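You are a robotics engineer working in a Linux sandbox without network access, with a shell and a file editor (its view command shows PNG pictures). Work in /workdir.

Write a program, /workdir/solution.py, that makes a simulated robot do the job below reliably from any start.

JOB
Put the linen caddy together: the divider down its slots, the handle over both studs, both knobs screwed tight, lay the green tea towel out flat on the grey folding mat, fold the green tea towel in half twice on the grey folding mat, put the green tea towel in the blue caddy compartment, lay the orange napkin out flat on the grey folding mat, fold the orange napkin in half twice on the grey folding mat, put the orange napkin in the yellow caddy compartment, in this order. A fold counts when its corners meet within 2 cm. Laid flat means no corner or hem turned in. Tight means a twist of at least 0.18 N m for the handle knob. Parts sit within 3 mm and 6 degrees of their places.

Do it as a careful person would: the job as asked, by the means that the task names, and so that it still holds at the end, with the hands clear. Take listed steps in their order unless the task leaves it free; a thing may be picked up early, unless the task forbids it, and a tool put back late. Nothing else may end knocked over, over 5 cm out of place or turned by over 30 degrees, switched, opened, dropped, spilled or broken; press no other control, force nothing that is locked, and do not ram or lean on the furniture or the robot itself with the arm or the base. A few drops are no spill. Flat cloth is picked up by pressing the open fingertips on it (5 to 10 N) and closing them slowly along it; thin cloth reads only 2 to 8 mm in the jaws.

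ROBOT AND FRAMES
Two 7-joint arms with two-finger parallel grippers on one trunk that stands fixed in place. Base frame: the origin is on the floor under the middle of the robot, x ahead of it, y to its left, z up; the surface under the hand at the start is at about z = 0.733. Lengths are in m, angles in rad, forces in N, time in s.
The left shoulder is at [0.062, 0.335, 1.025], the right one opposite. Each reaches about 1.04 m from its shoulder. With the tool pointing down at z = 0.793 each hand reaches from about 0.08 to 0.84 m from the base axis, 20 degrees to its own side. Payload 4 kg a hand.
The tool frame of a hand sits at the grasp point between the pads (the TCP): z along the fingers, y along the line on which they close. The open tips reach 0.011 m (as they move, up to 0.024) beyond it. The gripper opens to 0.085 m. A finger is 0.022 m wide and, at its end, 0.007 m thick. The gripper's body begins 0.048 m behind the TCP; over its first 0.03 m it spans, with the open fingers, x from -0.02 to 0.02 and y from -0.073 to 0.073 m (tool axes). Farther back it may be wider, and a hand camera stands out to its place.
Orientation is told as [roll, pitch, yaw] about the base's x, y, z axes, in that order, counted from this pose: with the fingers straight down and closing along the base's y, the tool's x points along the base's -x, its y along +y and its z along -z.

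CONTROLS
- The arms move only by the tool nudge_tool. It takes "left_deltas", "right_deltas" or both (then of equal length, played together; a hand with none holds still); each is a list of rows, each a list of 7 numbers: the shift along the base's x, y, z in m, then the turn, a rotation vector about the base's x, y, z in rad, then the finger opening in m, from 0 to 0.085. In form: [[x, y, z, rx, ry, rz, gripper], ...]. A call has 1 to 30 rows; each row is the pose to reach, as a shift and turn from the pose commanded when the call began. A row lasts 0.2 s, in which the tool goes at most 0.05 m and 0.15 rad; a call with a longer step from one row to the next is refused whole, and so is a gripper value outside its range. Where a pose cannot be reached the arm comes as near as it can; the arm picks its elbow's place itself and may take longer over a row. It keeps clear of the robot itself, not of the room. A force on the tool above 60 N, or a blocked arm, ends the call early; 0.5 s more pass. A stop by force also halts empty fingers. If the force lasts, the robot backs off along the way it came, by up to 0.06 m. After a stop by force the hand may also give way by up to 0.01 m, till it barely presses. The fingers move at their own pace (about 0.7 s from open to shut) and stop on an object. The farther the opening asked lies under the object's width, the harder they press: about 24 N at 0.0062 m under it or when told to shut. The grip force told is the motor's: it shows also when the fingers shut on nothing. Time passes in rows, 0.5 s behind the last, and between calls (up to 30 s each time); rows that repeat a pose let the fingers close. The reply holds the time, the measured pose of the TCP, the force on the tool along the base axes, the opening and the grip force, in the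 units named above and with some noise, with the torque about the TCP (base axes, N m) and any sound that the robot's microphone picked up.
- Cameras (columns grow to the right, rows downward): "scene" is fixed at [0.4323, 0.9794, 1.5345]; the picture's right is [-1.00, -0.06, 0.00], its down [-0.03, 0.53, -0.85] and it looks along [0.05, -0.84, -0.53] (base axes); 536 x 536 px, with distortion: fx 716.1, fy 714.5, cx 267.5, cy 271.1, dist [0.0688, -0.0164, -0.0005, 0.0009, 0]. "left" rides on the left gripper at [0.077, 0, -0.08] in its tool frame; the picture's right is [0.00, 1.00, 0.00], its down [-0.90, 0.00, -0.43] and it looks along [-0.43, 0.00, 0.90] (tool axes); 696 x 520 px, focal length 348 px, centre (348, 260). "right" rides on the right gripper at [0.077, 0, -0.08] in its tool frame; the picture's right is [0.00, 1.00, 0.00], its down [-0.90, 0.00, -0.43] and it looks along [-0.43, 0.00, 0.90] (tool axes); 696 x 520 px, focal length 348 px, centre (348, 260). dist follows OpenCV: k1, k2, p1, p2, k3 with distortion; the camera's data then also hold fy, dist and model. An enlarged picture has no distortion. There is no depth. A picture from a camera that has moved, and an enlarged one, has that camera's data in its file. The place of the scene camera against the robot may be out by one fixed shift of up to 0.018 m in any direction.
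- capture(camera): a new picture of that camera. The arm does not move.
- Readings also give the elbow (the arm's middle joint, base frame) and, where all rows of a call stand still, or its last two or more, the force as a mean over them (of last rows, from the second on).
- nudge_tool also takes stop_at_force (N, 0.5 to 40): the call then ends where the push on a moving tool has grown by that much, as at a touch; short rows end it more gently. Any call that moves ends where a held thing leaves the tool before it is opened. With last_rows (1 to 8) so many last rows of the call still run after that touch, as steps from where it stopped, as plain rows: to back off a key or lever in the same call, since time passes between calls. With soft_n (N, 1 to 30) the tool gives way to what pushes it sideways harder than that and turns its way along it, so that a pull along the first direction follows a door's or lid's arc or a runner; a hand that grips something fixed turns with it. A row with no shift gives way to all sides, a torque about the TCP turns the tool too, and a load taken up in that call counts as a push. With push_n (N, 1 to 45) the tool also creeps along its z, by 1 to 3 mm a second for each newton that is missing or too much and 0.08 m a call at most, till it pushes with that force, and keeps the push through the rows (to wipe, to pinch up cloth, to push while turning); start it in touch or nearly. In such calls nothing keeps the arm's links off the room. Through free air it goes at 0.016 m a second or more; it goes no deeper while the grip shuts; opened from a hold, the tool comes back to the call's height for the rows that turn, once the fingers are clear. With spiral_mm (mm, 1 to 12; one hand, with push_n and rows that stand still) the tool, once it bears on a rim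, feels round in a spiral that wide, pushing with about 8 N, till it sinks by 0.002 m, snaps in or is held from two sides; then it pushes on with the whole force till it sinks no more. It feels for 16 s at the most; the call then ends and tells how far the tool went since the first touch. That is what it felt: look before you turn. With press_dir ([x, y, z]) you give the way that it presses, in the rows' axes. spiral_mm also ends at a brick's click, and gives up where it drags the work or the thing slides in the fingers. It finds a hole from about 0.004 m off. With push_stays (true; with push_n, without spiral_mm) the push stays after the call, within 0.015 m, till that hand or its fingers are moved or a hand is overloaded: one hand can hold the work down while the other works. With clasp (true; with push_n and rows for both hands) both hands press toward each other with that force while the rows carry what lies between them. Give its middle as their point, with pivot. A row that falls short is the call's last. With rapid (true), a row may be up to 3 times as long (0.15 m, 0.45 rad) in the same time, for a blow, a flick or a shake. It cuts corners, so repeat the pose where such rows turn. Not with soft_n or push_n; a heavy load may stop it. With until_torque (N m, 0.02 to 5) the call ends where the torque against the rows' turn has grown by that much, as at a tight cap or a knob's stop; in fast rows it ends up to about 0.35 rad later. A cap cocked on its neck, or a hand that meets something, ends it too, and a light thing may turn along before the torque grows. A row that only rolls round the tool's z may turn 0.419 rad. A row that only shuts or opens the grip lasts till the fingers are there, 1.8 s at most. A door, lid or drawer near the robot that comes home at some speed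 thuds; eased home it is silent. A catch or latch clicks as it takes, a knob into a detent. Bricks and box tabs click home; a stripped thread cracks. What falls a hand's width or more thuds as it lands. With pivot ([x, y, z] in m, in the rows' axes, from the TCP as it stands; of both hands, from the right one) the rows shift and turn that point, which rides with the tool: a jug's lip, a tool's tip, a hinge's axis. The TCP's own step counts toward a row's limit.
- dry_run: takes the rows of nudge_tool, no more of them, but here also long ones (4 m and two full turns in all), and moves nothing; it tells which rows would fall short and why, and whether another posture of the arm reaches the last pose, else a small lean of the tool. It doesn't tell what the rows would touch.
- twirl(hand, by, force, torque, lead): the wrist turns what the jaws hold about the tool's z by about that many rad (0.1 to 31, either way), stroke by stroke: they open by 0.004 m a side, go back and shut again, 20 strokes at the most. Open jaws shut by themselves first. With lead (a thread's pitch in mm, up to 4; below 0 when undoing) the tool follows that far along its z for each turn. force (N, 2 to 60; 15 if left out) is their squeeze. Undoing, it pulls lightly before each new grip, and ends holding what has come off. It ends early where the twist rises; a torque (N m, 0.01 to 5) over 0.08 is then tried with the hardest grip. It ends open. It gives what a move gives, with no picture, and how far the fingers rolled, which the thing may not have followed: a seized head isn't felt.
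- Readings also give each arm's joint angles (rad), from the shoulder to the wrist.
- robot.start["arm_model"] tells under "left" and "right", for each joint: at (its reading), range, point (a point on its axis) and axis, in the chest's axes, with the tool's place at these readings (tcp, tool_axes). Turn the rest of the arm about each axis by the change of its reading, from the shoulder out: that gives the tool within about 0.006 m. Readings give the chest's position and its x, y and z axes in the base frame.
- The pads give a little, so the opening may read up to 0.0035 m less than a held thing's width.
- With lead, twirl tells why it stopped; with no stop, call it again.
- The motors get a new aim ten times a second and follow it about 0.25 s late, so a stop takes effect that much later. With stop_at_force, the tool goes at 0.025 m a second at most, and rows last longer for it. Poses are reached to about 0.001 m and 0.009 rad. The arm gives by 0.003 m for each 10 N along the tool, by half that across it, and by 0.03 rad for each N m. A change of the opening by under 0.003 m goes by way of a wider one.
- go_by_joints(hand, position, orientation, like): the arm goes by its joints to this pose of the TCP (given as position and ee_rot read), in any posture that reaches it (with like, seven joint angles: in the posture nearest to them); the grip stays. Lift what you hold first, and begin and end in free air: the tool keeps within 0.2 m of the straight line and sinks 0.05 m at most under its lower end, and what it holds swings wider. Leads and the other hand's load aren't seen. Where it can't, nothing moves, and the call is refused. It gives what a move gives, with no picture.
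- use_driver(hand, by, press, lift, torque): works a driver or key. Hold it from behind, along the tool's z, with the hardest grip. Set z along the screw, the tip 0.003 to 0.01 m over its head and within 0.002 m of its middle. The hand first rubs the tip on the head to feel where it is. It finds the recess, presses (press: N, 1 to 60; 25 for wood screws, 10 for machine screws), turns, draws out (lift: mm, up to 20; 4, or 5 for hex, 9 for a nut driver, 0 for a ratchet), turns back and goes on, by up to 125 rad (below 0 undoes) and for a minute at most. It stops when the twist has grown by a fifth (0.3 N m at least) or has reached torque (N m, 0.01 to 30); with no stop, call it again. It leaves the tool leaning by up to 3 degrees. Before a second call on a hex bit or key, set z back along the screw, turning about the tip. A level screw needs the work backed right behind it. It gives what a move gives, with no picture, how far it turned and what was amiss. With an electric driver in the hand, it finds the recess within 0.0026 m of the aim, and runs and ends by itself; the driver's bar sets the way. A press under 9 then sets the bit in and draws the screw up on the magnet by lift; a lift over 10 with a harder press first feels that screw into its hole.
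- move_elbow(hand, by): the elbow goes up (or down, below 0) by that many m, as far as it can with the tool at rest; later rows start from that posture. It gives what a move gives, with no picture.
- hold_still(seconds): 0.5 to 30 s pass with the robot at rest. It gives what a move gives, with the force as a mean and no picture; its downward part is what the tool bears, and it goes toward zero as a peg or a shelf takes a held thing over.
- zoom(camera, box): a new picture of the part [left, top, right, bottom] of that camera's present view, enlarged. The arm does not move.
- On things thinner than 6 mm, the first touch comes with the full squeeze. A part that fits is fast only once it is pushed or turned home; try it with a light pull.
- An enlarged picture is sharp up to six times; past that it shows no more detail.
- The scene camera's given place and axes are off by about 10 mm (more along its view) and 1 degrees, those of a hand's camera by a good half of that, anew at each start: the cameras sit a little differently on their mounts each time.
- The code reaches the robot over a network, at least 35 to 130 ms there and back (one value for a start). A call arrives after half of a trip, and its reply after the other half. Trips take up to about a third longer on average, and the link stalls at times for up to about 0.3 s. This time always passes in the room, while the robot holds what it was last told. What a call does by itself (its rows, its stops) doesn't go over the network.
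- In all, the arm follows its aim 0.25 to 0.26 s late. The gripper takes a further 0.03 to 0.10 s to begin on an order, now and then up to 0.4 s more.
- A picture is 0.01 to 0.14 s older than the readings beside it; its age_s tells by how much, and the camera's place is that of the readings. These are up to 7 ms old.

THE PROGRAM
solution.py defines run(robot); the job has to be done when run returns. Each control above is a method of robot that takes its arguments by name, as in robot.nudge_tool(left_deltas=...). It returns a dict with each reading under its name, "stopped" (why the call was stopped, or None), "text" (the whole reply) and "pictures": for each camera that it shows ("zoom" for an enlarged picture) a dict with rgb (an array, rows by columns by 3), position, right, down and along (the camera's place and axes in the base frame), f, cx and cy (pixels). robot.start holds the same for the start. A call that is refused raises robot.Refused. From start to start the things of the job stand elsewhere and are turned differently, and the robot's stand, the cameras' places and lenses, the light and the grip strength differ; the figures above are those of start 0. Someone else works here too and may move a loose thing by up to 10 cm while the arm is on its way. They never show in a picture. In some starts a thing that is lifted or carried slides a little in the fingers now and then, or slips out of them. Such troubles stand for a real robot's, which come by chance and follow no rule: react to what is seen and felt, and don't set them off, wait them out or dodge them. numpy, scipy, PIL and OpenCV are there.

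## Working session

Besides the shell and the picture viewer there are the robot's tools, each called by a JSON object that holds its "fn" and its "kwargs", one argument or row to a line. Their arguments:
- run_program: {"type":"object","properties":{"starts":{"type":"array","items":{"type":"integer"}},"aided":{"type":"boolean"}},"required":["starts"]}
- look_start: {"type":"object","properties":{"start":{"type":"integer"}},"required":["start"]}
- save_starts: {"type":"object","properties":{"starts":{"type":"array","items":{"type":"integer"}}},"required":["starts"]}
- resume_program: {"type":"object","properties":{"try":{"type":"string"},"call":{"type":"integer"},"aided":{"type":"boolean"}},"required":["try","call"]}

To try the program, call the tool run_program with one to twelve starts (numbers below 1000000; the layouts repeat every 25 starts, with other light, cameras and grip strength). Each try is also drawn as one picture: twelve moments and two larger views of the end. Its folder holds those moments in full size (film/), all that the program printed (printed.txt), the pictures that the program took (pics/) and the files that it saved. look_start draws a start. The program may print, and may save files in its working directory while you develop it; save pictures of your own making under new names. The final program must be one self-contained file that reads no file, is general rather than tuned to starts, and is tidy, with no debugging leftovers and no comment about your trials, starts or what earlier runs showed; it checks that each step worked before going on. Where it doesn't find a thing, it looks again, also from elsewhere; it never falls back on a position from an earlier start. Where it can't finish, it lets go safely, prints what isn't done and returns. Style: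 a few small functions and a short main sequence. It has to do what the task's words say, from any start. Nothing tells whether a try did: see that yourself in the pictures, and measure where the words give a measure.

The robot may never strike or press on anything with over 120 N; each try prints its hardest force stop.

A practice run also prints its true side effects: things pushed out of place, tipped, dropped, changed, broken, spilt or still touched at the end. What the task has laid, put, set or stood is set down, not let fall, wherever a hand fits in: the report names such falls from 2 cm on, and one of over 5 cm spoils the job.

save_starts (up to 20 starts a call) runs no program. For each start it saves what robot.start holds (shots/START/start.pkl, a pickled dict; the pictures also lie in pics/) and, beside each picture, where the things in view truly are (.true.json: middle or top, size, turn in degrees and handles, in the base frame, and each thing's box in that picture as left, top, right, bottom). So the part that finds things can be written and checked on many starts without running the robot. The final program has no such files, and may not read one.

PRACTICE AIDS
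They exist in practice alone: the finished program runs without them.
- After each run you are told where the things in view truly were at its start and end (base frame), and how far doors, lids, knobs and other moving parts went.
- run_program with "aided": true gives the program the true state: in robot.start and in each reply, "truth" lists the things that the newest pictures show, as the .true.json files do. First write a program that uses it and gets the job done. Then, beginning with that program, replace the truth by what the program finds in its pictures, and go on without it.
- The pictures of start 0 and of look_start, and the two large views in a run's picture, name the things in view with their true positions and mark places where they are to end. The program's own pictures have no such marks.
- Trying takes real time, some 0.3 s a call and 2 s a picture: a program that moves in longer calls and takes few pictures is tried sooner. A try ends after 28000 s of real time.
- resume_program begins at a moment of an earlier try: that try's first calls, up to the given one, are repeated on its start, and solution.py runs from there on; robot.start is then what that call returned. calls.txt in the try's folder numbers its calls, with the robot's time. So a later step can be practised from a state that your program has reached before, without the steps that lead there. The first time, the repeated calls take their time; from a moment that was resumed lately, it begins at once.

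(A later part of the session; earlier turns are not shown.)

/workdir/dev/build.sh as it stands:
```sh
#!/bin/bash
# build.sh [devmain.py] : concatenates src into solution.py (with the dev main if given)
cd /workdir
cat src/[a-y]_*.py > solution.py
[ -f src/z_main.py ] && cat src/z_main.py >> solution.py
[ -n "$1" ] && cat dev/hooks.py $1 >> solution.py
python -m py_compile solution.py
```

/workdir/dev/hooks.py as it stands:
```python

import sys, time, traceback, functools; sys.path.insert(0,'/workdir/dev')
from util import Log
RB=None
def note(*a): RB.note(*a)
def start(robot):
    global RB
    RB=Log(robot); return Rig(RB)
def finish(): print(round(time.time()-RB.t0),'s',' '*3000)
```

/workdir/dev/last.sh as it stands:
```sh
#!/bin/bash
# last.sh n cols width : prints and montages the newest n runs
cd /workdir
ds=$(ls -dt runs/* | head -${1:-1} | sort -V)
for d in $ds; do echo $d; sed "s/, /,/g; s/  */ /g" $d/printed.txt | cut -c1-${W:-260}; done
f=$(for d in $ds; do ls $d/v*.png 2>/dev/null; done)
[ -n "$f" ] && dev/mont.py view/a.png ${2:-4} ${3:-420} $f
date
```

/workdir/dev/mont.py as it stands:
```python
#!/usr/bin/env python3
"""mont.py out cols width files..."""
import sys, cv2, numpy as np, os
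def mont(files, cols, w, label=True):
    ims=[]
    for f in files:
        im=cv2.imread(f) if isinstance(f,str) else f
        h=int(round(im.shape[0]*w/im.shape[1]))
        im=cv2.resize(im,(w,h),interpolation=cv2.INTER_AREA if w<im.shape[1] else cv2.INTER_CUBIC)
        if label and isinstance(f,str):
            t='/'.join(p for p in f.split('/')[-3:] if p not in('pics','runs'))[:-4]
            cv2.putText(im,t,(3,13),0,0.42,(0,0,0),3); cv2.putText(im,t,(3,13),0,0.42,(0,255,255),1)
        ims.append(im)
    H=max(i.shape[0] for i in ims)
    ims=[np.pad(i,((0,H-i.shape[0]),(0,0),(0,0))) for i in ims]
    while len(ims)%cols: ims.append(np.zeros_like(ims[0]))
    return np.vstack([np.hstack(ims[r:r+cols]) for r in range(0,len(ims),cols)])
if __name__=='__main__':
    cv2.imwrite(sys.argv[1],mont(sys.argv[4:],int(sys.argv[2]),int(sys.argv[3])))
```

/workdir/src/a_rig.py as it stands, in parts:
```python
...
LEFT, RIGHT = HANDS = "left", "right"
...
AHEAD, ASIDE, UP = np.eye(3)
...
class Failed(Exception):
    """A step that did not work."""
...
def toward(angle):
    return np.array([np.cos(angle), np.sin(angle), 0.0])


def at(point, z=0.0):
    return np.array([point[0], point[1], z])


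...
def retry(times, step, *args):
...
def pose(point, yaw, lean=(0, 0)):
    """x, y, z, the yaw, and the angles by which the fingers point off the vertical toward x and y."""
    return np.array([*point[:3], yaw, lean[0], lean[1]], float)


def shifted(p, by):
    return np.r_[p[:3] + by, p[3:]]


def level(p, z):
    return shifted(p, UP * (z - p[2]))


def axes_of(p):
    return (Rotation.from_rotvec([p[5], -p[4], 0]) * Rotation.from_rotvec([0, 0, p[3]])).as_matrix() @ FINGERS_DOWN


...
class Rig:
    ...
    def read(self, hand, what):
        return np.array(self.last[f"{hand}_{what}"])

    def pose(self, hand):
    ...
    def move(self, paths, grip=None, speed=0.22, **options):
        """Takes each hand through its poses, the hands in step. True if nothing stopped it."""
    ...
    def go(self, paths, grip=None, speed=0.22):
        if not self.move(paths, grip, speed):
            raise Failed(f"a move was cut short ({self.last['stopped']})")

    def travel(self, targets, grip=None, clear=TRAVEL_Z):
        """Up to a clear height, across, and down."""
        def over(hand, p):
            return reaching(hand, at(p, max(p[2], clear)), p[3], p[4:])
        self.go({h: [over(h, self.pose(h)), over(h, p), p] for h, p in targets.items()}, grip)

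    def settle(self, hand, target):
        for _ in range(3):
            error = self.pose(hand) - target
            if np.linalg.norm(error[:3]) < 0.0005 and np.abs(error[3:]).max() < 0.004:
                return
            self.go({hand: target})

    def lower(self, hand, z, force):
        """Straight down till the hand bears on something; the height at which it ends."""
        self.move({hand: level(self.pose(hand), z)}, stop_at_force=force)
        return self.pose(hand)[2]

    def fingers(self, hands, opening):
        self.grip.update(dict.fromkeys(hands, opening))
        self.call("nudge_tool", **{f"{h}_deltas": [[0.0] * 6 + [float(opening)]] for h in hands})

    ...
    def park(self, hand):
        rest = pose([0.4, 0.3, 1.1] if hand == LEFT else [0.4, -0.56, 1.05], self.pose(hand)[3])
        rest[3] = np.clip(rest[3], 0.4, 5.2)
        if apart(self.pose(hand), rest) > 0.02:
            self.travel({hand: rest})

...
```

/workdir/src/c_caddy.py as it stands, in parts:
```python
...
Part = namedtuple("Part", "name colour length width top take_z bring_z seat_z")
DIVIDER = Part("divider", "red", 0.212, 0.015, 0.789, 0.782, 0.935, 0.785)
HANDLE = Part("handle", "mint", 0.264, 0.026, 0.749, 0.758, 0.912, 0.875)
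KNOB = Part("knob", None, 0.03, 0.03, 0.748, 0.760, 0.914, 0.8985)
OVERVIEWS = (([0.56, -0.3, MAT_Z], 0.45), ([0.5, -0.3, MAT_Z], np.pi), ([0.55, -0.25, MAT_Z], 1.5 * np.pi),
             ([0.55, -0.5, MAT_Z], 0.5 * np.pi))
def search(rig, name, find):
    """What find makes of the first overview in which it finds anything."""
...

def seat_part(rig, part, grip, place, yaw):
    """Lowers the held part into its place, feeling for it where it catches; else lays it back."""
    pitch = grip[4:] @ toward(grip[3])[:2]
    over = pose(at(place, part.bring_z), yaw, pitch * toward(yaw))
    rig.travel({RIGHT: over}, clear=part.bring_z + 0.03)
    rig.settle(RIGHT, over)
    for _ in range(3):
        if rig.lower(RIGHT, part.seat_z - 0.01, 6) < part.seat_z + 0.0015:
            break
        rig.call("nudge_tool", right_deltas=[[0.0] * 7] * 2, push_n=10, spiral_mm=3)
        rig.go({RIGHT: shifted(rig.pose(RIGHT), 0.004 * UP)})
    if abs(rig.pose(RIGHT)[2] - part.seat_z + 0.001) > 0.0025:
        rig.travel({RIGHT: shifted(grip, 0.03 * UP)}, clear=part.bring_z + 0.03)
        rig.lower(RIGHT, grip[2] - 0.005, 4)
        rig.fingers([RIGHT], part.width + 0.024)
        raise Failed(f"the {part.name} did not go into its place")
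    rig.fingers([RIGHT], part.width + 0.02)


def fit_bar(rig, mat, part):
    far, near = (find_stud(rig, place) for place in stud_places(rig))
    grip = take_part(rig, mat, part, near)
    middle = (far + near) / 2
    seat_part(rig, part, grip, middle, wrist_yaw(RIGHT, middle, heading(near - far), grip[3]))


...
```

```bash
cd /workdir; dev/last.sh 3
```

```text
runs/029_start9
[3 t=4.2] mat [ 0.272 -0.504 0.733] [ 0.82 -0.064 0.733] [121.5131 118.1965 116.1707]
[15 t=17.4] cal [ -0.3242 3.7407 -12.3864 2.2656 4.3098 -3.5896] [1.1393 1.1667 1.1962]
[20 t=28.9] prior [ 0. -1.] [ 0. -1.]
[22 t=31.3] far [-1.1 0.6]
[31 t=48.6] near [array([-0.4, 0.8]),array([-1.2, 0.1]),array([-0.8,-0.1]),array([-0.5, 0.4])]
27 s 
runs/029_start13
[4 t=12.2] mat [ 0.314 -0.402 0.733] [0.868 0.042 0.733] [135.2134 136.9937 137.2043]
[16 t=25.8] cal [-7.0805 6.9992 -0.3113 -0.3988 1.9854 2.648 ] [0.9637 0.9432 0.9475]
[21 t=37.1] prior [4. 0.] [4. 0.]
[25 t=39.6] far [1.2 1.4]
[42 t=59.8] near [array([1. ,1.9]),array([0.5,1.3]),array([1. ,0.9]),array([1.7,1. ])]
33 s 
runs/029_start18
[3 t=4.8] mat [ 0.272 -0.458 0.733] [ 0.828 -0.008 0.733] [130.972 125.6444 118.9488]
[15 t=18.7] cal [ 3.8624 -5.9662 -2.5803 10.9945 4.561 1.1192] [0.921 0.9595 1.0194]
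[20 t=30.5] prior [0. 2.] [0. 2.]
[22 t=32.3] far [-0.1 0.6]
[39 t=53.7] near [array([0. ,0.8]),array([0.6,0.8]),array([0.6,1.1]),array([0.3,1.1])]
31 s 
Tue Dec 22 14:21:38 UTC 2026
```

```bash
cd /workdir; grep -n "stop_at_force': 6\|spiral" runs/028_start13/log.txt | sed 's/nudge_tool//; s/{.right_deltas.: [0-9]*,//; s/([0-9.]*s)//; s/ q7=[-0-9.]*//; s/STOP:stopped in row . (right hand)://' | cut -c1-200
```

```text
46:44 t=71.1   'stop_at_force': 6} | R p[0.6126,-0.5413,0.8705] r[-0.005,-0.019,-1.58] F[-0.4,1.0,-1.0] M[0.01,-0.01,-0.04] o0.0149 g27.4  the force on the tool changed by as much as was asked; the co
47:45 t=92.9   'push_n': 10,'spiral_mm': 3} | R p[0.6136,-0.5402,0.8247] r[0.0,-0.021,-1.574] F[-2.4,-1.3,8.8] M[-0.04,0.05,-0.14] o0.0151 g26.8 {'left_mean force': [-0.01,-0.03,-0.02],'right_mean for
49:47 t=94.8   'stop_at_force': 6} | R p[0.6136,-0.5402,0.8248] r[0.0,-0.021,-1.581] F[-0.1,-1.3,-1.1] M[0.01,0.0,0.02] o0.0149 g26.7  the force on the tool changed by as much as was asked; the comman
50:48 t=112.0   'push_n': 10,'spiral_mm': 3} | R p[0.617,-0.5371,0.8237] r[-0.005,-0.019,-1.576] F[-2.5,2.4,8.5] M[-0.02,0.07,-0.23] o0.0153 g26.3 {'left_mean force': [-0.01,-0.01,-0.01],'right_mean f
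52:50 t=113.8   'stop_at_force': 6} | R p[0.617,-0.5372,0.8237] r[-0.005,-0.017,-1.583] F[-1.2,2.6,1.5] M[-0.02,0.01,0.08] o0.0148 g26.5  the force on the tool changed by as much as was asked; the com
53:51 t=131.0   'push_n': 10,'spiral_mm': 3} | R p[0.6162,-0.5348,0.8223] r[-0.004,-0.026,-1.578] F[-6.0,-4.6,6.9] M[-0.07,-0.02,-0.02] o0.0155 g26.9 {'left_mean force': [-0.04,0.01,0.0],'right_mean f
85:83 t=182.9   'stop_at_force': 6} | R p[0.6138,-0.5375,0.8801] r[-0.005,-0.019,-1.583] F[-0.7,-2.1,0.3] M[0.12,0.0,0.0] o0.0148 g26.6  the force on the tool changed by as much as was asked; the comm
86:84 t=189.9   'push_n': 10,'spiral_mm': 3} | R p[0.6138,-0.534,0.8705] r[-0.009,0.004,-1.555] F[0.3,1.3,-1.5] M[0.09,0.0,-0.04] o0.0148 g26.9  it sank and bears again,or is held from two sides; the 
88:86 t=193.6   'stop_at_force': 6} | R p[0.6144,-0.5335,0.8323] r[-0.009,-0.009,-1.557] F[0.4,-1.0,-0.4] M[-0.03,0.01,-0.01] o0.0152 g27.0  the force on the tool changed by as much as was asked; the 
89:87 t=201.5   'push_n': 10,'spiral_mm': 3} | R p[0.613,-0.5352,0.8259] r[0.004,-0.028,-1.559] F[-1.3,-0.1,0.4] M[0.01,-0.01,0.0] o0.015 g26.8  it sank and bears again,or is held from two sides; the 
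91:89 t=203.4   'stop_at_force': 6} | R p[0.6132,-0.5349,0.8256] r[0.004,-0.026,-1.559] F[-0.8,-0.2,0.2] M[0.1,-0.04,-0.03] o0.015 g26.3  the force on the tool changed by as much as was asked; the com
92:90 t=220.6   'push_n': 10,'spiral_mm': 3} | R p[0.6094,-0.5379,0.8242] r[0.012,-0.031,-1.609] F[0.7,-4.2,7.4] M[0.04,-0.04,0.28] o0.015 g26.8 {'left_mean force': [0.01,-0.07,0.04],'right_mean force
124:122 t=278.2   'stop_at_force': 6} | R p[0.6089,-0.5367,0.784] r[-0.002,-0.019,-1.599] F[-0.3,1.6,0.2] M[-0.07,-0.03,-0.03] o0.0149 g26.6  the force on the tool changed by as much as was asked; the
```

```bash
cd /workdir; cat > dev/m_t.py <<'E'
def run(robot):
    rig=start(robot)
    try:
        rig.park(LEFT)
        def err(p):
            e=(rig.pose(RIGHT)-p); return ' '.join(f'{v*1000:.1f}' for v in e[:2])+' r'+','.join(f'{v*1000:.0f}' for v in e[3:])
        for xy,yaw in (((0.61,-0.545),4.71),((0.56,-0.645),4.71),((0.66,-0.545),1.57),((0.51,-0.545),4.71)):
          for dz in (0.012,0.005):
            p=pose([*xy,1.03],yaw); rig.go({RIGHT:shifted(p,[0.05,0.1,0.03])}); rig.travel({RIGHT:p},clear=1.06); out=[err(p)]
            for i in range(5):
                p=shifted(p,-dz*UP); rig.go({RIGHT:p}); out.append(err(p))
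            p=shifted(p,-0.03*UP); rig.move({RIGHT:p},stop_at_force=3); out.append(err(p))
            note(dz,' | '.join(out))
    except Exception: traceback.print_exc(file=sys.stdout,limit=-3)
    finish()
E
dev/build.sh dev/m_t.py
```

```text
(no output)
```

{"fn": "run_program", "kwargs": {
  "starts": [13],
  "aided": true
}}

```text
start 13: the program ran to its end; ended at 87 s after 65 calls; force stops 0; side effects: none; picture: runs/030_start13/film.png
truly, at the start (base frame, m): caddy divider middle [0.807, -0.251, 0.761], turned 108.0 degrees; caddy handle middle [0.673, -0.198, 0.741], turned -82.0 degrees; handle knob middle [0.495, -0.312, 0.744], turned 7.0 degrees; handle knob middle [0.539, -0.108, 0.744], turned -45.0 degrees; green tea towel middle [0.46, 0.109, 0.749], its own corners [[0.414, 0.198, 0.731], [0.39, 0.12, 0.735], [0.566, 0.042, 0.734], [0.525, 0.144, 0.746]], 26% lying open; grey folding mat top [0.6, -0.185, 0.733], turned -90.0 degrees; blue caddy compartment top [0.479, -0.545, 0.736], turned -90.0 degrees; orange napkin middle [0.727, 0.17, 0.747], its own corners [[0.776, 0.181, 0.731], [0.76, 0.088, 0.766], [0.756, 0.096, 0.74], [0.664, 0.256, 0.731]], 25% lying open; yellow caddy compartment top [0.722, -0.545, 0.736], turned -90.0 degrees; fountain tower middle [0.54, 0.378, 0.797], turned -90.0 degrees; fountain auger middle [0.635, 0.398, 0.819], turned -90.0 degrees; linen caddy middle [0.59, -0.545, 0.805], turned -90.0 degrees; small tier middle [0.425, 0.393, 0.743], turned -90.0 degrees; peg stand middle [0.635, 0.398, 0.741], turned -90.0 degrees
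truly, at the end (base frame, m): caddy divider middle [0.807, -0.251, 0.761], turned 108.0 degrees; caddy handle middle [0.673, -0.198, 0.741], turned -82.0 degrees; handle knob middle [0.495, -0.312, 0.744], turned 7.0 degrees; handle knob middle [0.539, -0.108, 0.744], turned -45.0 degrees; green tea towel middle [0.46, 0.109, 0.749], its own corners [[0.414, 0.198, 0.731], [0.39, 0.12, 0.735], [0.566, 0.042, 0.734], [0.525, 0.144, 0.746]], 26% lying open; grey folding mat top [0.6, -0.185, 0.733], turned -90.0 degrees; blue caddy compartment top [0.479, -0.545, 0.736], turned -90.0 degrees; orange napkin middle [0.727, 0.17, 0.747], its own corners [[0.776, 0.181, 0.731], [0.76, 0.088, 0.766], [0.756, 0.096, 0.74], [0.664, 0.256, 0.731]], 25% lying open; yellow caddy compartment top [0.722, -0.545, 0.736], turned -90.0 degrees; linen caddy middle [0.59, -0.545, 0.805], turned -90.0 degrees; fountain tower middle [0.54, 0.378, 0.797], turned -90.0 degrees; small tier middle [0.425, 0.393, 0.743], turned -90.0 degrees; fountain auger middle [0.635, 0.398, 0.819], turned -90.0 degrees; fountain crown middle [0.4, 0.498, 0.742], turned -90.0 degrees; medium tier middle [0.525, 0.483, 0.743], turned -90.0 degrees; peg stand middle [0.635, 0.398, 0.741], turned -90.0 degrees
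```

```bash
cd /workdir; dev/last.sh 1
```

```text
runs/030_start13
[9 t=12.5] 0.012 -1.8 -0.6 r1,4,2 | 0.9 -0.2 r1,4,2 | -0.8 0.1 r0,-9,-3 | -0.4 0.1 r0,3,-0 | 0.2 -0.7 r0,3,2 | -0.7 1.4 r0,3,-0 | 0.0 0.6 r-6,-5,-2
[17 t=20.9] 0.005 1.3 3.8 r2,2,4 | 0.2 -0.5 r2,2,4 | 0.4 0.2 r-6,-4,-5 | 0.3 0.3 r2,2,4 | -0.2 -0.8 r2,-3,-5 | 0.0 0.2 r2,2,4 | 1.2 -0.2 r-6,0,3
[25 t=29.2] 0.012 0.7 -2.7 r-3,-5,1 | -0.4 1.7 r-3,4,-4 | -0.8 0.8 r7,-4,-0 | -0.6 0.0 r-3,-5,2 | 0.2 0.5 r-3,3,-4 | 0.6 0.2 r-3,7,5 | 0.7 -0.2 r7,-5,2
[33 t=38.0] 0.005 0.8 0.2 r-1,2,-0 | 0.0 -0.2 r-3,2,-0 | -0.4 0.3 r3,2,0 | 0.2 0.3 r-1,-3,-3 | -0.3 0.9 r0,-3,-3 | -0.9 -0.6 r0,0,4 | -0.7 -0.3 r-2,0,4
[41 t=54.9] 0.012 -0.2 -0.5 r-1,0,3 | 0.3 0.4 r-1,2,3 | 0.2 0.5 r-1,-3,-3 | 0.6 1.7 r1,-0,3 | -0.2 -1.7 r-1,0,3 | -0.2 0.8 r0,4,-5 | -0.4 0.5 r1,-5,-2
[49 t=65.8] 0.005 -0.9 0.5 r-4,2,-0 | 0.0 -1.4 r6,2,0 | 0.5 -0.2 r-2,2,-0 | -0.6 -0.6 r-3,-7,3 | -0.6 0.4 r-3,2,-0 | 0.8 0.2 r6,-4,-7 | 0.2 0.6 r-3,4,-0
[57 t=78.2] 0.012 -0.1 2.2 r1,2,-2 | 1.2 -1.5 r1,2,-0 | -1.5 0.5 r1,2,-2 | 0.1 0.3 r1,-7,2 | -0.3 -0.7 r1,2,-2 | 1.6 0.4 r1,2,-2 | 0.7 -0.5 r-5,2,4
[65 t=86.7] 0.005 0.9 0.5 r6,-2,-0 | 0.1 -0.6 r-3,-2,-2 | -0.2 0.0 r-3,-2,-2 | 0.2 1.3 r6,-0,7 | -0.3 0.1 r-3,6,-5 | -0.1 -0.1 r-3,-2,-2 | -0.7 0.4 r6,-3,-0
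33 s 
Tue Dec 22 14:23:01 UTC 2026
```

```bash
cd /workdir; grep -m1 "STOP:stopped in row 3" runs/028_start9/log.txt | cut -c200-900; python - <<'E'
p='src/c_caddy.py'; s=open(p).read()
a=s.index('def seat_part('); b=s.index('def fit_bar')
s=s[:a]+'''def feel_down(rig, over, seat_z):
    """Lowers the held part with a light touch, trying a little to each side where it catches. True if it gets down."""
    deepest, probes = over[2], iter(PROBES)
    while (probe := next(probes, None)) is not None:
        above = shifted(level(over, deepest), axes_of(over) @ np.r_[probe, -2] * 0.0016)
        rig.go({RIGHT: [level(rig.pose(RIGHT), above[2]), above]}, speed=0.02)
        rig.settle(RIGHT, above)
        depth = rig.lower(RIGHT, seat_z - 0.003, 1.5, speed=0.008)
        if depth < seat_z + 0.003:
            return abs(rig.lower(RIGHT, seat_z - 0.008, 5, speed=0.008) - seat_z) < 0.003
        if depth < deepest - 0.004:
            over, deepest, probes = above, depth, iter(PROBES[1:])
    return False


def seat_part(rig, part, grip, place, yaw):
    """Lowers the held part into its place, or else lays it back."""
    pitch = grip[4:] @ toward(grip[3])[:2]
    over = pose(at(place, part.bring_z), yaw, pitch * toward(yaw))
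    rig.travel({RIGHT: shifted(over, 0.015 * UP)}, clear=part.bring_z + 0.05)
    seated = feel_down(rig, over, part.seat_z)
    if not seated:
        rig.travel({RIGHT: shifted(grip, 0.03 * UP)}, clear=part.bring_z + 0.05)
        rig.lower(RIGHT, grip[2] - 0.005, 4)
    rig.fingers([RIGHT], part.width + 0.02)
    if not seated:
        raise Failed(f"the {part.name} did not go into its place")


'''+s[b:]
s=s.replace("0.789, 0.782, 0.935, 0.785","0.789, 0.782, 0.912, 0.785")
s=s.replace("OVERVIEWS =","""PROBES = ((0, 0), (1, 0), (-1, 0), (0, 1), (0, -1), (2, 0), (-2, 0), (1, 1), (-1, -1), (-1, 1), (1, -1), (3, 0), (-3, 0),
          (0, 2), (0, -2))
OVERVIEWS =""")
open(p,'w').write(s)
p='src/a_rig.py'; s=open(p).read()
s=s.replace('''    def lower(self, hand, z, force):''','''    def lower(self, hand, z, force, speed=0.025):''').replace("level(self.pose(hand), z)}, stop_at_force=force)","level(self.pose(hand), z)}, speed=speed, stop_at_force=force)")
s=s.replace("np.linalg.norm(error[:3]) < 0.0005 and np.abs(error[3:]).max() < 0.004","np.linalg.norm(error[:2]) < 0.0006 and np.abs(error[2:] * [8, 1, 1, 1]).max() < 0.008")
open(p,'w').write(s)
E
cat > dev/m_asm.py <<'E'
def run(robot):
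    rig=start(robot)
    try:
        rig.park(LEFT)
        mat=search(rig,'mat',mat_in); rig.gains[RIGHT]=125/mat.grey
        retry(3,calibrate,rig,mat,RIGHT); note('cal',rig.mount[RIGHT]*1000,rig.gains[RIGHT])
        for part in (DIVIDER,HANDLE):
            retry(3,fit_bar,rig,mat,part); note(part.name,rig.pose(RIGHT))
        for end in (0,1):
            retry(3,fit_knob,rig,mat,end); note('knob',rig.pose(RIGHT))
        rig.park(RIGHT)
    except Exception: traceback.print_exc(file=sys.stdout,limit=-3)
    finish()
E
dev/build.sh dev/m_asm.py
cat > dev/probes.sh <<'E'
#!/bin/bash
cd /workdir
for d in $(ls -dt runs/* | head -${1:-1} | sort -V); do echo $d; grep "stop_at_force': \(1.5\|5\)}.*STOP\|^#" $d/log.txt | sed 's/.*R p\[\([^]]*\)\].*/\1/; s/\[.*//' | tr '\n' ' ' | sed 's/0\././g'; echo; done
E
chmod +x dev/probes.sh
```

```text
(right hand): the force on the tool changed by as much as was asked; the commanded pose now lies on the row's line,as far along as the tool got {'stopped in row 3 (right hand)': "the force on the tool changed by as much as was asked; the commanded pose now lies on the row's line,as far along as the tool got"}
```

{"fn": "run_program", "kwargs": {
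  "starts": [13,18,9,1],
  "aided": true
}}

```text
start 13: the program ran to its end; ended at 199 s after 140 calls; force stops 0; side effects: none; picture: runs/031_start13/film.png
truly, at the start (base frame, m): caddy divider middle [0.807, -0.251, 0.761], turned 108.0 degrees; caddy handle middle [0.673, -0.198, 0.741], turned -82.0 degrees; handle knob middle [0.495, -0.312, 0.744], turned 7.0 degrees; handle knob middle [0.539, -0.108, 0.744], turned -45.0 degrees; green tea towel middle [0.46, 0.109, 0.749], its own corners [[0.414, 0.198, 0.731], [0.39, 0.12, 0.735], [0.566, 0.042, 0.734], [0.525, 0.144, 0.746]], 26% lying open; grey folding mat top [0.6, -0.185, 0.733], turned -90.0 degrees; blue caddy compartment top [0.479, -0.545, 0.736], turned -90.0 degrees; orange napkin middle [0.727, 0.17, 0.747], its own corners [[0.776, 0.181, 0.731], [0.76, 0.088, 0.766], [0.756, 0.096, 0.74], [0.664, 0.256, 0.731]], 25% lying open; yellow caddy compartment top [0.722, -0.545, 0.736], turned -90.0 degrees; fountain tower middle [0.54, 0.378, 0.797], turned -90.0 degrees; fountain auger middle [0.635, 0.398, 0.819], turned -90.0 degrees; linen caddy middle [0.59, -0.545, 0.805], turned -90.0 degrees; small tier middle [0.425, 0.393, 0.743], turned -90.0 degrees; peg stand middle [0.635, 0.398, 0.741], turned -90.0 degrees
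truly, at the end (base frame, m): caddy divider middle [0.61, -0.544, 0.764], turned 90.0 degrees; caddy handle middle [0.611, -0.544, 0.858], turned -90.0 degrees; handle knob middle [0.495, -0.312, 0.744], turned 7.0 degrees; handle knob middle [0.539, -0.108, 0.744], turned -45.0 degrees; green tea towel middle [0.46, 0.109, 0.749], its own corners [[0.414, 0.198, 0.731], [0.39, 0.12, 0.735], [0.566, 0.042, 0.734], [0.525, 0.144, 0.746]], 26% lying open; grey folding mat top [0.6, -0.185, 0.733], turned -90.0 degrees; blue caddy compartment top [0.479, -0.544, 0.736], turned -90.0 degrees; orange napkin middle [0.727, 0.17, 0.747], its own corners [[0.776, 0.181, 0.731], [0.76, 0.088, 0.766], [0.756, 0.096, 0.74], [0.664, 0.256, 0.731]], 25% lying open; yellow caddy compartment top [0.722, -0.544, 0.736], turned -90.0 degrees; linen caddy middle [0.59, -0.544, 0.805], turned -90.0 degrees; fountain tower middle [0.54, 0.378, 0.797], turned -90.0 degrees; small tier middle [0.425, 0.393, 0.743], turned -90.0 degrees; fountain auger middle [0.635, 0.398, 0.819], turned -90.0 degrees; fountain crown middle [0.4, 0.498, 0.742], turned -90.0 degrees; medium tier middle [0.525, 0.483, 0.743], turned -90.0 degrees; peg stand middle [0.635, 0.398, 0.741], turned -90.0 degrees

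start 18: the program ran to its end; ended at 238 s after 146 calls; force stops 0; side effects: none; picture: runs/031_start18/film.png
truly, at the start (base frame, m): caddy divider middle [0.667, -0.311, 0.761], turned 86.0 degrees; caddy handle middle [0.563, -0.224, 0.741], turned -112.0 degrees; handle knob middle [0.515, -0.396, 0.744], turned 141.0 degrees; handle knob middle [0.457, -0.306, 0.744], turned 106.0 degrees; green tea towel middle [0.394, 0.093, 0.746], its own corners [[0.374, 0.182, 0.731], [0.339, 0.116, 0.732], [0.481, 0.004, 0.731], [0.53, 0.047, 0.731]], 29% lying open; grey folding mat top [0.55, -0.235, 0.733], turned -90.0 degrees; blue caddy compartment top [0.428, -0.595, 0.736], turned -90.0 degrees; orange napkin middle [0.637, 0.137, 0.749], its own corners [[0.676, 0.165, 0.73], [0.726, 0.102, 0.731], [0.64, 0.072, 0.731], [0.557, 0.252, 0.731]], 31% lying open; yellow caddy compartment top [0.671, -0.595, 0.736], turned -90.0 degrees; linen caddy middle [0.54, -0.595, 0.805], turned -90.0 degrees; fountain tower middle [0.49, 0.328, 0.797], turned -90.0 degrees; small tier middle [0.375, 0.343, 0.743], turned -90.0 degrees; fountain auger middle [0.585, 0.347, 0.819], turned -90.0 degrees
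truly, at the end (base frame, m): caddy divider middle [0.56, -0.598, 0.764], turned 90.0 degrees; caddy handle middle [0.561, -0.598, 0.858], turned -91.0 degrees; handle knob middle [0.515, -0.396, 0.744], turned 141.0 degrees; handle knob middle [0.457, -0.306, 0.744], turned 106.0 degrees; green tea towel middle [0.394, 0.093, 0.746], its own corners [[0.374, 0.182, 0.731], [0.339, 0.116, 0.732], [0.481, 0.004, 0.731], [0.53, 0.047, 0.731]], 29% lying open; grey folding mat top [0.55, -0.235, 0.733], turned -90.0 degrees; blue caddy compartment top [0.429, -0.598, 0.736], turned -90.0 degrees; orange napkin middle [0.637, 0.137, 0.749], its own corners [[0.676, 0.165, 0.73], [0.726, 0.102, 0.731], [0.64, 0.072, 0.731], [0.557, 0.252, 0.731]], 31% lying open; yellow caddy compartment top [0.672, -0.599, 0.736], turned -90.0 degrees; fountain tower middle [0.49, 0.328, 0.797], turned -90.0 degrees; fountain auger middle [0.585, 0.347, 0.819], turned -90.0 degrees; small tier middle [0.375, 0.343, 0.743], turned -90.0 degrees; medium tier middle [0.475, 0.433, 0.743], turned -90.0 degrees; peg stand middle [0.585, 0.347, 0.741], turned -90.0 degrees

start 9: the program ran to its end; ended at 705 s after 503 calls; force stops 0; side effects: none; picture: runs/031_start9/film.png
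truly, at the start (base frame, m): caddy divider middle [0.718, -0.275, 0.761], turned 72.0 degrees; caddy handle middle [0.589, -0.363, 0.741], turned -67.0 degrees; handle knob middle [0.374, -0.434, 0.744], turned -52.0 degrees; handle knob middle [0.489, -0.448, 0.744], turned -150.0 degrees; green tea towel middle [0.375, 0.083, 0.747], its own corners [[0.39, 0.169, 0.731], [0.328, 0.125, 0.741], [0.415, -0.046, 0.731], [0.496, 0.02, 0.731]], 27% lying open; grey folding mat top [0.55, -0.285, 0.733], turned -90.0 degrees; blue caddy compartment top [0.428, -0.645, 0.736], turned -90.0 degrees; orange napkin middle [0.705, 0.073, 0.749], its own corners [[0.728, 0.104, 0.731], [0.787, 0.076, 0.76], [0.766, 0.039, 0.745], [0.589, 0.104, 0.731]], 27% lying open; yellow caddy compartment top [0.671, -0.645, 0.736], turned -90.0 degrees; linen caddy middle [0.54, -0.645, 0.805], turned -90.0 degrees; fountain tower middle [0.49, 0.278, 0.797], turned -90.0 degrees; small tier middle [0.375, 0.293, 0.743], turned -90.0 degrees
truly, at the end (base frame, m): caddy divider middle [0.551, -0.647, 0.764], turned 90.0 degrees; caddy handle middle [0.551, -0.647, 0.858], turned -90.0 degrees; handle knob middle [0.374, -0.434, 0.744], turned -52.0 degrees; handle knob middle [0.489, -0.448, 0.744], turned -150.0 degrees; green tea towel middle [0.375, 0.083, 0.747], its own corners [[0.39, 0.169, 0.731], [0.328, 0.125, 0.741], [0.415, -0.046, 0.731], [0.496, 0.02, 0.731]], 27% lying open; grey folding mat top [0.55, -0.285, 0.733], turned -90.0 degrees; blue caddy compartment top [0.42, -0.646, 0.736], turned -90.0 degrees; orange napkin middle [0.705, 0.073, 0.749], its own corners [[0.728, 0.104, 0.731], [0.787, 0.076, 0.76], [0.766, 0.039, 0.745], [0.589, 0.104, 0.731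]], 27% lying open; yellow caddy compartment top [0.663, -0.647, 0.736], turned -90.0 degrees; fountain tower middle [0.49, 0.278, 0.797], turned -90.0 degrees; fountain auger middle [0.585, 0.297, 0.819], turned -90.0 degrees; small tier middle [0.375, 0.293, 0.743], turned -90.0 degrees; medium tier middle [0.475, 0.383, 0.743], turned -90.0 degrees; peg stand middle [0.585, 0.297, 0.741], turned -90.0 degrees; fountain base middle [0.49, 0.533, 0.772], turned -90.0 degrees

start 1: the program ran to its end; ended at 525 s after 332 calls; force stops 0; side effects: caddy is still touched; picture: runs/031_start1/film.png
truly, at the start (base frame, m): caddy divider middle [0.493, -0.099, 0.761], turned -91.0 degrees; caddy handle middle [0.757, -0.306, 0.741], turned -20.0 degrees; handle knob middle [0.566, -0.368, 0.744], turned -116.0 degrees; handle knob middle [0.688, -0.186, 0.744], turned 131.0 degrees; green tea towel middle [0.49, 0.169, 0.748], its own corners [[0.483, 0.249, 0.731], [0.438, 0.199, 0.742], [0.561, 0.04, 0.734], [0.613, 0.137, 0.731]], 28% lying open; grey folding mat top [0.65, -0.185, 0.733], turned -90.0 degrees; blue caddy compartment top [0.528, -0.545, 0.736], turned -90.0 degrees; orange napkin middle [0.811, 0.151, 0.746], its own corners [[0.842, 0.183, 0.731], [0.9, 0.12, 0.731], [0.824, 0.076, 0.731], [0.718, 0.268, 0.731]], 35% lying open; yellow caddy compartment top [0.771, -0.545, 0.736], turned -90.0 degrees; fountain tower middle [0.59, 0.378, 0.797], turned -90.0 degrees; linen caddy middle [0.64, -0.545, 0.805], turned -90.0 degrees; small tier middle [0.475, 0.393, 0.743], turned -90.0 degrees
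truly, at the end (base frame, m): caddy divider middle [0.665, -0.546, 0.764], turned -89.0 degrees; caddy handle middle [0.665, -0.547, 0.858], turned -89.0 degrees; handle knob middle [0.566, -0.368, 0.744], turned -116.0 degrees; handle knob middle [0.742, -0.413, 0.747], turned 156.0 degrees; green tea towel middle [0.49, 0.169, 0.748], its own corners [[0.483, 0.249, 0.731], [0.438, 0.199, 0.742], [0.561, 0.04, 0.734], [0.613, 0.137, 0.731]], 28% lying open; grey folding mat top [0.65, -0.185, 0.733], turned -90.0 degrees; blue caddy compartment top [0.533, -0.549, 0.736], turned -89.0 degrees; orange napkin middle [0.811, 0.151, 0.746], its own corners [[0.842, 0.183, 0.731], [0.9, 0.12, 0.731], [0.824, 0.076, 0.731], [0.718, 0.268, 0.731]], 35% lying open; yellow caddy compartment top [0.776, -0.544, 0.736], turned -89.0 degrees; linen caddy middle [0.644, -0.547, 0.805], turned -89.0 degrees; fountain tower middle [0.59, 0.378, 0.797], turned -90.0 degrees; small tier middle [0.475, 0.393, 0.743], turned -90.0 degrees; fountain crown middle [0.45, 0.498, 0.742], turned -90.0 degrees; fountain auger middle [0.685, 0.397, 0.819], turned -90.0 degrees; medium tier middle [0.575, 0.483, 0.743], turned -90.0 degrees
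```

```bash
cd /workdir; dev/last.sh 4; dev/probes.sh 4
```

```text
runs/031_start1
[16 t=25.2] cal [ 5.3055 -0.2982 4.7625 -4.5221 0.3723 -2.305 ] [1.104 1.1001 1.116 ]
[68 t=107.7] divider [ 0.6609 -0.5419 0.7856 4.7142 -0.002 -0. ]
[99 t=162.3] handle [ 0.6612 -0.543 0.8759 4.7032 0.002 -0.003 ]
Trying again: the knob did not go into its place.
Trying again: a move was cut short (stopped in row 17 (right hand): the held thing left the tool; the commanded pose is now the measured one).
Traceback (most recent call last):
 File "solution.py",line 49,in retry
 return step(*args)
 File "solution.py",line 515,in fit_knob
 grip = take_part(rig,mat,KNOB,places[1])
 File "solution.py",line 467,in take_part
 raise Failed(f"the fingers met something on the way to the {part.name}")
<run_path>.Failed: the fingers met something on the way to the knob
281 s 
runs/031_start9
[15 t=17.4] cal [-1.2562 2.2625 -9.7633 4.7407 1.2014 -1.1671] [1.1406 1.1684 1.1985]
Trying again: the divider did not go into its place.
Trying again: the divider did not go into its place.
[293 t=390.0] divider [ 0.5544 -0.6474 0.7843 4.7092 0.002 0.009 ]
Trying again: the handle did not go into its place.
Trying again: the handle is not in the fingers.
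[460 t=626.4] handle [ 0.5506 -0.6462 0.8754 4.7052 0.002 0.002 ]
Trying again: the knob is nowhere to be seen.
Trying again: the knob is nowhere to be seen.
Traceback (most recent call last):
 File "solution.py",line 448,in take_part
 box = find_part(rig,mat,part)
 File "solution.py",line 411,in find_part
 return search(rig,part.name,lambda view: part_in(table_plan(view,part.top),part,mat,mat.middle))
 File "solution.py",line 331,in search
 raise Failed(f"the {name} is nowhere to be seen")
<run_path>.Failed: the knob is nowhere to be seen
385 s 
runs/031_start13
[16 t=24.7] cal [-6.8698 7.611 0.6301 -3.0875 2.6125 1.1238] [0.9667 0.9472 0.9506]
[71 t=110.2] divider [ 0.6103 -0.5433 0.7834 4.7162 0.0001 -0.019 ]
[109 t=167.8] handle [ 0.6114 -0.5421 0.8753 4.7162 -0. 0.005 ]
Trying again: a stud is not to be seen.
Trying again: a stud is not to be seen.
Traceback (most recent call last):
 File "solution.py",line 49,in retry
 return step(*args)
 File "solution.py",line 514,in fit_knob
 stud = find_stud(rig,places[end])
 File "solution.py",line 380,in find_stud
 raise Failed("a stud is not to be seen")
<run_path>.Failed: a stud is not to be seen
108 s 
runs/031_start18
[15 t=17.8] cal [ 4.499 -5.8778 -2.0634 10.5373 6.2054 2.068 ] [0.9224 0.9613 1.0208]
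[72 t=107.9] divider [ 0.5603 -0.5962 0.7852 4.7122 0.006 -0.007 ]
[97 t=155.3] handle [ 0.5601 -0.5969 0.875 4.7022 -0.002 0.002 ]
Trying again: the knob is nowhere to be seen.
Trying again: the knob is nowhere to be seen.
Traceback (most recent call last):
 File "solution.py",line 448,in take_part
 box = find_part(rig,mat,part)
 File "solution.py",line 411,in find_part
 return search(rig,part.name,lambda view: part_in(table_plan(view,part.top),part,mat,mat.middle))
 File "solution.py",line 331,in search
 raise Failed(f"the {name} is nowhere to be seen")
<run_path>.Failed: the knob is nowhere to be seen
124 s 
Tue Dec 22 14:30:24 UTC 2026
runs/031_start1
# cal  .6592,-.5436,.8336 .6589,-.5423,.8353 .6593,-.5449,.8358 .6618,-.5427,.8372 .6565,-.5447,.8354 .6593,-.5397,.834 .6588,-.5482,.8357 .661,-.542,.7857 .661,-.5419,.7857 # divider  .6597,-.541,.9051 .6595,-.5403,.9064 .6611,-.543,.8758 .6611,-.5429,.8759 # handle  .6605,-.6591,.907 .6621,-.6609,.9071 .6588,-.6593,.9071 .6591,-.6607,.907 .6609,-.6586,.907 .6638,-.6617,.9069 .6576,-.6581,.907 .6611,-.6618,.907 .66,-.6579,.9071 .6578,-.66,.9069 .6625,-.6595,.907 .6642,-.6623,.9071 .6559,-.6571,.9021 .6571,-.658,.9019 .6543,-.6563,.9019 .6558,-.6589,.9021 .6568,-.6559,.902 .6594,-.6587,.9019 .6613,-.6612,.9074 .6641,-.6618,.9074 .6609,-.6604,.9073 .6624,-.6622,.9074 .6635,-.6595,.9073 .6653,-.6627,.9072 .6596,-.6594,.9022 .6615,-.6606,.9022 .6578,-.6587,.9022 .6593,-.6604,.9023 .6604,-.658,.9022 .6628,-.6617,.9035 
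runs/031_start9
# cal  .5606,-.6441,.8446 .5596,-.6434,.8191 .5604,-.641,.8207 .5599,-.6448,.8208 .5625,-.6426,.8225 .5575,-.6435,.8194 .5607,-.6393,.8202 .5583,-.6473,.8192 .5617,-.6405,.8226 .5571,-.6453,.8226 .5622,-.6438,.8209 .5579,-.6408,.8207 .5618,-.6368,.8203 .5586,-.6487,.821 .5631,-.6422,.8215 .5557,-.6435,.8212 .5541,-.6426,.8796 .5544,-.6418,.882 .5538,-.6455,.8738 .5542,-.6433,.865 .5542,-.6416,.8643 .5544,-.6457,.8639 .5553,-.6433,.8649 .5533,-.6439,.8449 .5532,-.6417,.8464 .5527,-.6469,.8465 .5534,-.6427,.8447 .5512,-.6432,.847 .5526,-.6404,.8459 .5526,-.6478,.8482 .5554,-.6407,.8461 .5512,-.6452,.8487 .5542,-.6447,.8467 .5509,-.6417,.8484 .5524,-.6392,.8483 .5527,-.6484,.8483 .5566,-.6434,.8456 .5487,-.6437,.8485 .5568,-.6421,.8195 .5567,-.6399,.8217 .557,-.6439,.8211 .5592,-.6417,.8192 .5555,-.6418,.82 .5573,-.6387,.8206 .5572,-.6451,.8002 .5572,-.6444,.7997 .5569,-.6478,.8037 .5584,-.6452,.8016 .5547,-.6455,.8002 .5576,-.6426,.802 .557,-.6493,.8027 .559,-.6427,.8032 .5545,-.6473,.7848 .5545,-.6475,.7844 # divider  .5541,-.6455,.9044 .5544,-.6452,.9043 .5543,-.6471,.9035 .556,-.6461,.9039 .5529,-.6458,.9046 .5544,-.6432,.9051 .5552,-.6495,.9052 .5553,-.6435,.9049 .5533,-.6487,.905 .5562,-.6477,.9047 .5528,-.6443,.9048 .555,-.641,.9052 .555,-.6516,.9049 .5579,-.6468,.906 .5515,-.646,.9049 .5552,-.6455,.8892 .5546,-.6439,.8922 .554,-.6496,.8911 .5566,-.6458,.8916 .5521,-.6474,.8905 .5552,-.6423,.8923 .5543,-.6497,.8915 .5567,-.6437,.8917 .553,-.6477,.8925 .5574,-.6471,.8918 .5518,-.6455,.8891 .5551,-.6407,.8917 .5545,-.6515,.8909 .5579,-.6452,.8898 .5505,-.6461,.8754 .5506,-.6461,.8753 # handle  
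runs/031_start13
# cal  .6105,-.5426,.872 .6116,-.5403,.8716 .6114,-.5443,.8734 .6118,-.5432,.8439 .612,-.541,.8448 .6111,-.5445,.843 .6133,-.5427,.8459 .6101,-.5433,.7836 .6103,-.5433,.7835 # divider  .6113,-.5427,.9047 .6112,-.5409,.9057 .6108,-.5431,.888 .6113,-.5421,.8754 .6114,-.5421,.8753 # handle  
runs/031_start18
# cal  .5594,-.5939,.7983 .5606,-.5911,.7987 .5599,-.5958,.8014 .562,-.5933,.8006 .5572,-.5941,.8002 .5602,-.5903,.8009 .5601,-.5972,.785 .5603,-.5973,.785 # divider  .5609,-.5969,.8753 .5611,-.5971,.875 # handle  
```

```bash
cd /workdir; for s in 9 13 18; do grep -n "stop_at_force': 1.5" runs/031_start$s/log.txt | head -4 | sed 's/nudge_tool//; s/{.right_deltas.: //; s/([0-9.]*s)//; s/ q7=[-0-9.]*//; s/STOP:stopped in row/S/' | cut -c1-170; done; dev/mont.py view/a.png 3 536 $(ls runs/031_start9/film/* | sed -n '2,7p')
```

```text
44:43 t=67.3   30,'stop_at_force': 1.5} | R p[0.5604,-0.6444,0.8681] r[-0.005,0.002,-1.575] F[0.7,-0.1,-1.5] M[-0.01,-0.01,-0.01] o0.0149 g27.9
45:44 t=71.3   30,'stop_at_force': 1.5} | R p[0.5606,-0.6441,0.8446] r[-0.005,0.002,-1.575] F[-0.3,0.0,-0.3] M[-0.01,0.0,0.04] o0.0149 g27.3 S 17 (right hand): the force 
47:46 t=77.0   30,'stop_at_force': 1.5} | R p[0.5596,-0.6434,0.8191] r[0.002,0.005,-1.567] F[0.9,-0.4,-1.6] M[-0.04,-0.03,-0.07] o0.0149 g28.1 S 20 (right hand): the forc
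50:49 t=80.3   26,'stop_at_force': 1.5} | R p[0.5604,-0.641,0.8207] r[-0.005,-0.002,-1.567] F[-0.1,-1.5,-0.2] M[0.06,0.02,-0.02] o0.0149 g27.7 S 4 (right hand): the force
48:47 t=74.1   30,'stop_at_force': 1.5} | R p[0.6105,-0.5426,0.872] r[0.003,-0.028,-1.567] F[-0.6,0.4,-0.6] M[0.01,0.02,0.03] o0.0148 g26.8 S 29 (right hand): the force o
51:50 t=77.4   30,'stop_at_force': 1.5} | R p[0.6116,-0.5403,0.8716] r[0.0,-0.021,-1.562] F[-0.7,-0.1,-1.9] M[-0.05,-0.01,0.03] o0.0148 g26.0 S 5 (right hand): the force 
54:53 t=80.6   30,'stop_at_force': 1.5} | R p[0.6114,-0.5443,0.8734] r[-0.002,-0.023,-1.571] F[0.7,0.7,-1.5] M[0.02,0.02,-0.01] o0.0148 g26.3 S 3 (right hand): the force 
56:55 t=86.2   30,'stop_at_force': 1.5} | R p[0.6118,-0.5432,0.8439] r[-0.002,-0.023,-1.562] F[-0.6,0.4,-0.7] M[-0.03,0.06,-0.02] o0.0148 g26.8 S 22 (right hand): the for
43:42 t=67.0   30,'stop_at_force': 1.5} | R p[0.5599,-0.593,0.8672] r[0.002,-0.002,-1.569] F[0.3,0.3,-0.7] M[0.02,0.02,0.0] o0.0148 g28.4
44:43 t=73.6   30,'stop_at_force': 1.5} | R p[0.5593,-0.5943,0.8196] r[0.002,0.0,-1.571] F[0.1,-1.0,-1.1] M[-0.01,-0.01,0.0] o0.0148 g28.9
45:44 t=77.5   23,'stop_at_force': 1.5} | R p[0.5594,-0.5939,0.7983] r[0.002,-0.002,-1.571] F[0.2,-0.1,-2.0] M[-0.01,0.0,0.01] o0.0148 g28.8 S 16 (right hand): the force 
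50:49 t=82.5   13,'stop_at_force': 1.5} | R p[0.5606,-0.5911,0.7987] r[0.002,-0.007,-1.576] F[-0.3,-1.0,-0.2] M[0.02,0.03,0.08] o0.0148 g29.0 S 3 (right hand): the force 
```

View /workdir/view/a.png

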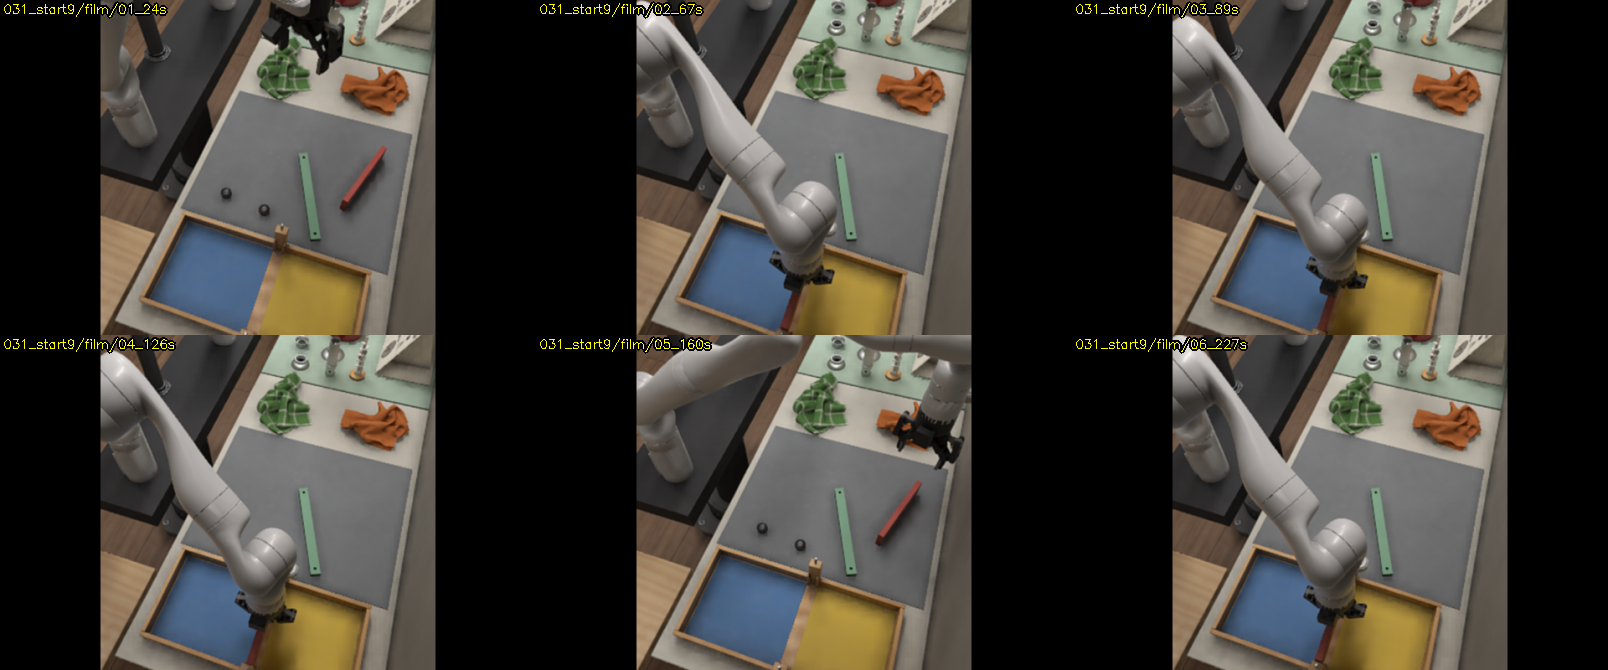

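```bash
cd /workdir; cat > dev/m_t.py <<'E'
def run(robot):
    rig=start(robot); rig.grip[RIGHT]=0
    def tr():
        r=RB.capture(camera='scene'); d=RB.truth['caddy divider']; c=RB.truth['linen caddy']
        note(rig.pose(RIGHT)[:3],rig.read(RIGHT,'contact_force'),rig.read(RIGHT,'moment'),d['centre'],d['yaw'],d['tilt'],d['foot_top_z'],c['centre'],c['yaw'],bool(rig.last['stopped']))
    try:
        tr()
        for z in np.arange(0.904,0.79,-0.008):
            rig.lower(RIGHT,z,4,0.008); tr()
        cv2.imwrite('v1.png',RB.capture(camera='right')['pictures']['right']['rgb'][...,::-1])
    except Exception: traceback.print_exc(file=sys.stdout,limit=-3)
    finish()
E
dev/build.sh dev/m_t.py
```

```text
(no output)
```

{"fn": "resume_program", "kwargs": {
  "try": "031_start9",
  "call": 42,
  "aided": true
}}

```text
start 9: the program ran to its end; ended at 89 s after 32 calls; force stops 0; side effects: caddy divider is still touched; picture: runs/032_start9/film.png
truly, at the start (base frame, m): caddy divider middle [0.718, -0.275, 0.761], turned 72.0 degrees; caddy handle middle [0.589, -0.363, 0.741], turned -67.0 degrees; handle knob middle [0.374, -0.434, 0.744], turned -52.0 degrees; handle knob middle [0.489, -0.448, 0.744], turned -150.0 degrees; green tea towel middle [0.375, 0.083, 0.747], its own corners [[0.39, 0.169, 0.731], [0.328, 0.125, 0.741], [0.415, -0.046, 0.731], [0.496, 0.02, 0.731]], 27% lying open; grey folding mat top [0.55, -0.285, 0.733], turned -90.0 degrees; blue caddy compartment top [0.428, -0.645, 0.736], turned -90.0 degrees; orange napkin middle [0.705, 0.073, 0.749], its own corners [[0.728, 0.104, 0.731], [0.787, 0.076, 0.76], [0.766, 0.039, 0.745], [0.589, 0.104, 0.731]], 27% lying open; yellow caddy compartment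 top [0.671, -0.645, 0.736], turned -90.0 degrees; linen caddy middle [0.54, -0.645, 0.805], turned -90.0 degrees; fountain tower middle [0.49, 0.278, 0.797], turned -90.0 degrees; small tier middle [0.375, 0.293, 0.743], turned -90.0 degrees
truly, at the end (base frame, m): caddy divider middle [0.56, -0.646, 0.77], turned 90.0 degrees; caddy handle middle [0.589, -0.363, 0.741], turned -67.0 degrees; handle knob middle [0.489, -0.448, 0.744], turned -150.0 degrees; green tea towel middle [0.375, 0.083, 0.747], its own corners [[0.39, 0.169, 0.731], [0.328, 0.125, 0.741], [0.415, -0.046, 0.731], [0.496, 0.02, 0.731]], 27% lying open; grey folding mat top [0.55, -0.285, 0.733], turned -90.0 degrees; blue caddy compartment top [0.429, -0.645, 0.736], turned -90.0 degrees; orange napkin middle [0.705, 0.073, 0.749], its own corners [[0.728, 0.104, 0.731], [0.787, 0.076, 0.76], [0.766, 0.039, 0.745], [0.589, 0.104, 0.731]], 27% lying open; yellow caddy compartment top [0.672, -0.645, 0.736], turned -90.0 degrees; linen caddy middle [0.54, -0.645, 0.805], turned -90.0 degrees; fountain tower middle [0.49, 0.278, 0.797], turned -90.0 degrees; fountain auger middle [0.585, 0.297, 0.819], turned -90.0 degrees; small tier middle [0.375, 0.293, 0.743], turned -90.0 degrees; fountain crown middle [0.35, 0.398, 0.742], turned -90.0 degrees; medium tier middle [0.475, 0.383, 0.743], turned -90.0 degrees; peg stand middle [0.585, 0.297, 0.741], turned -90.0 degrees; fountain base middle [0.49, 0.533, 0.772], turned -90.0 degrees
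```

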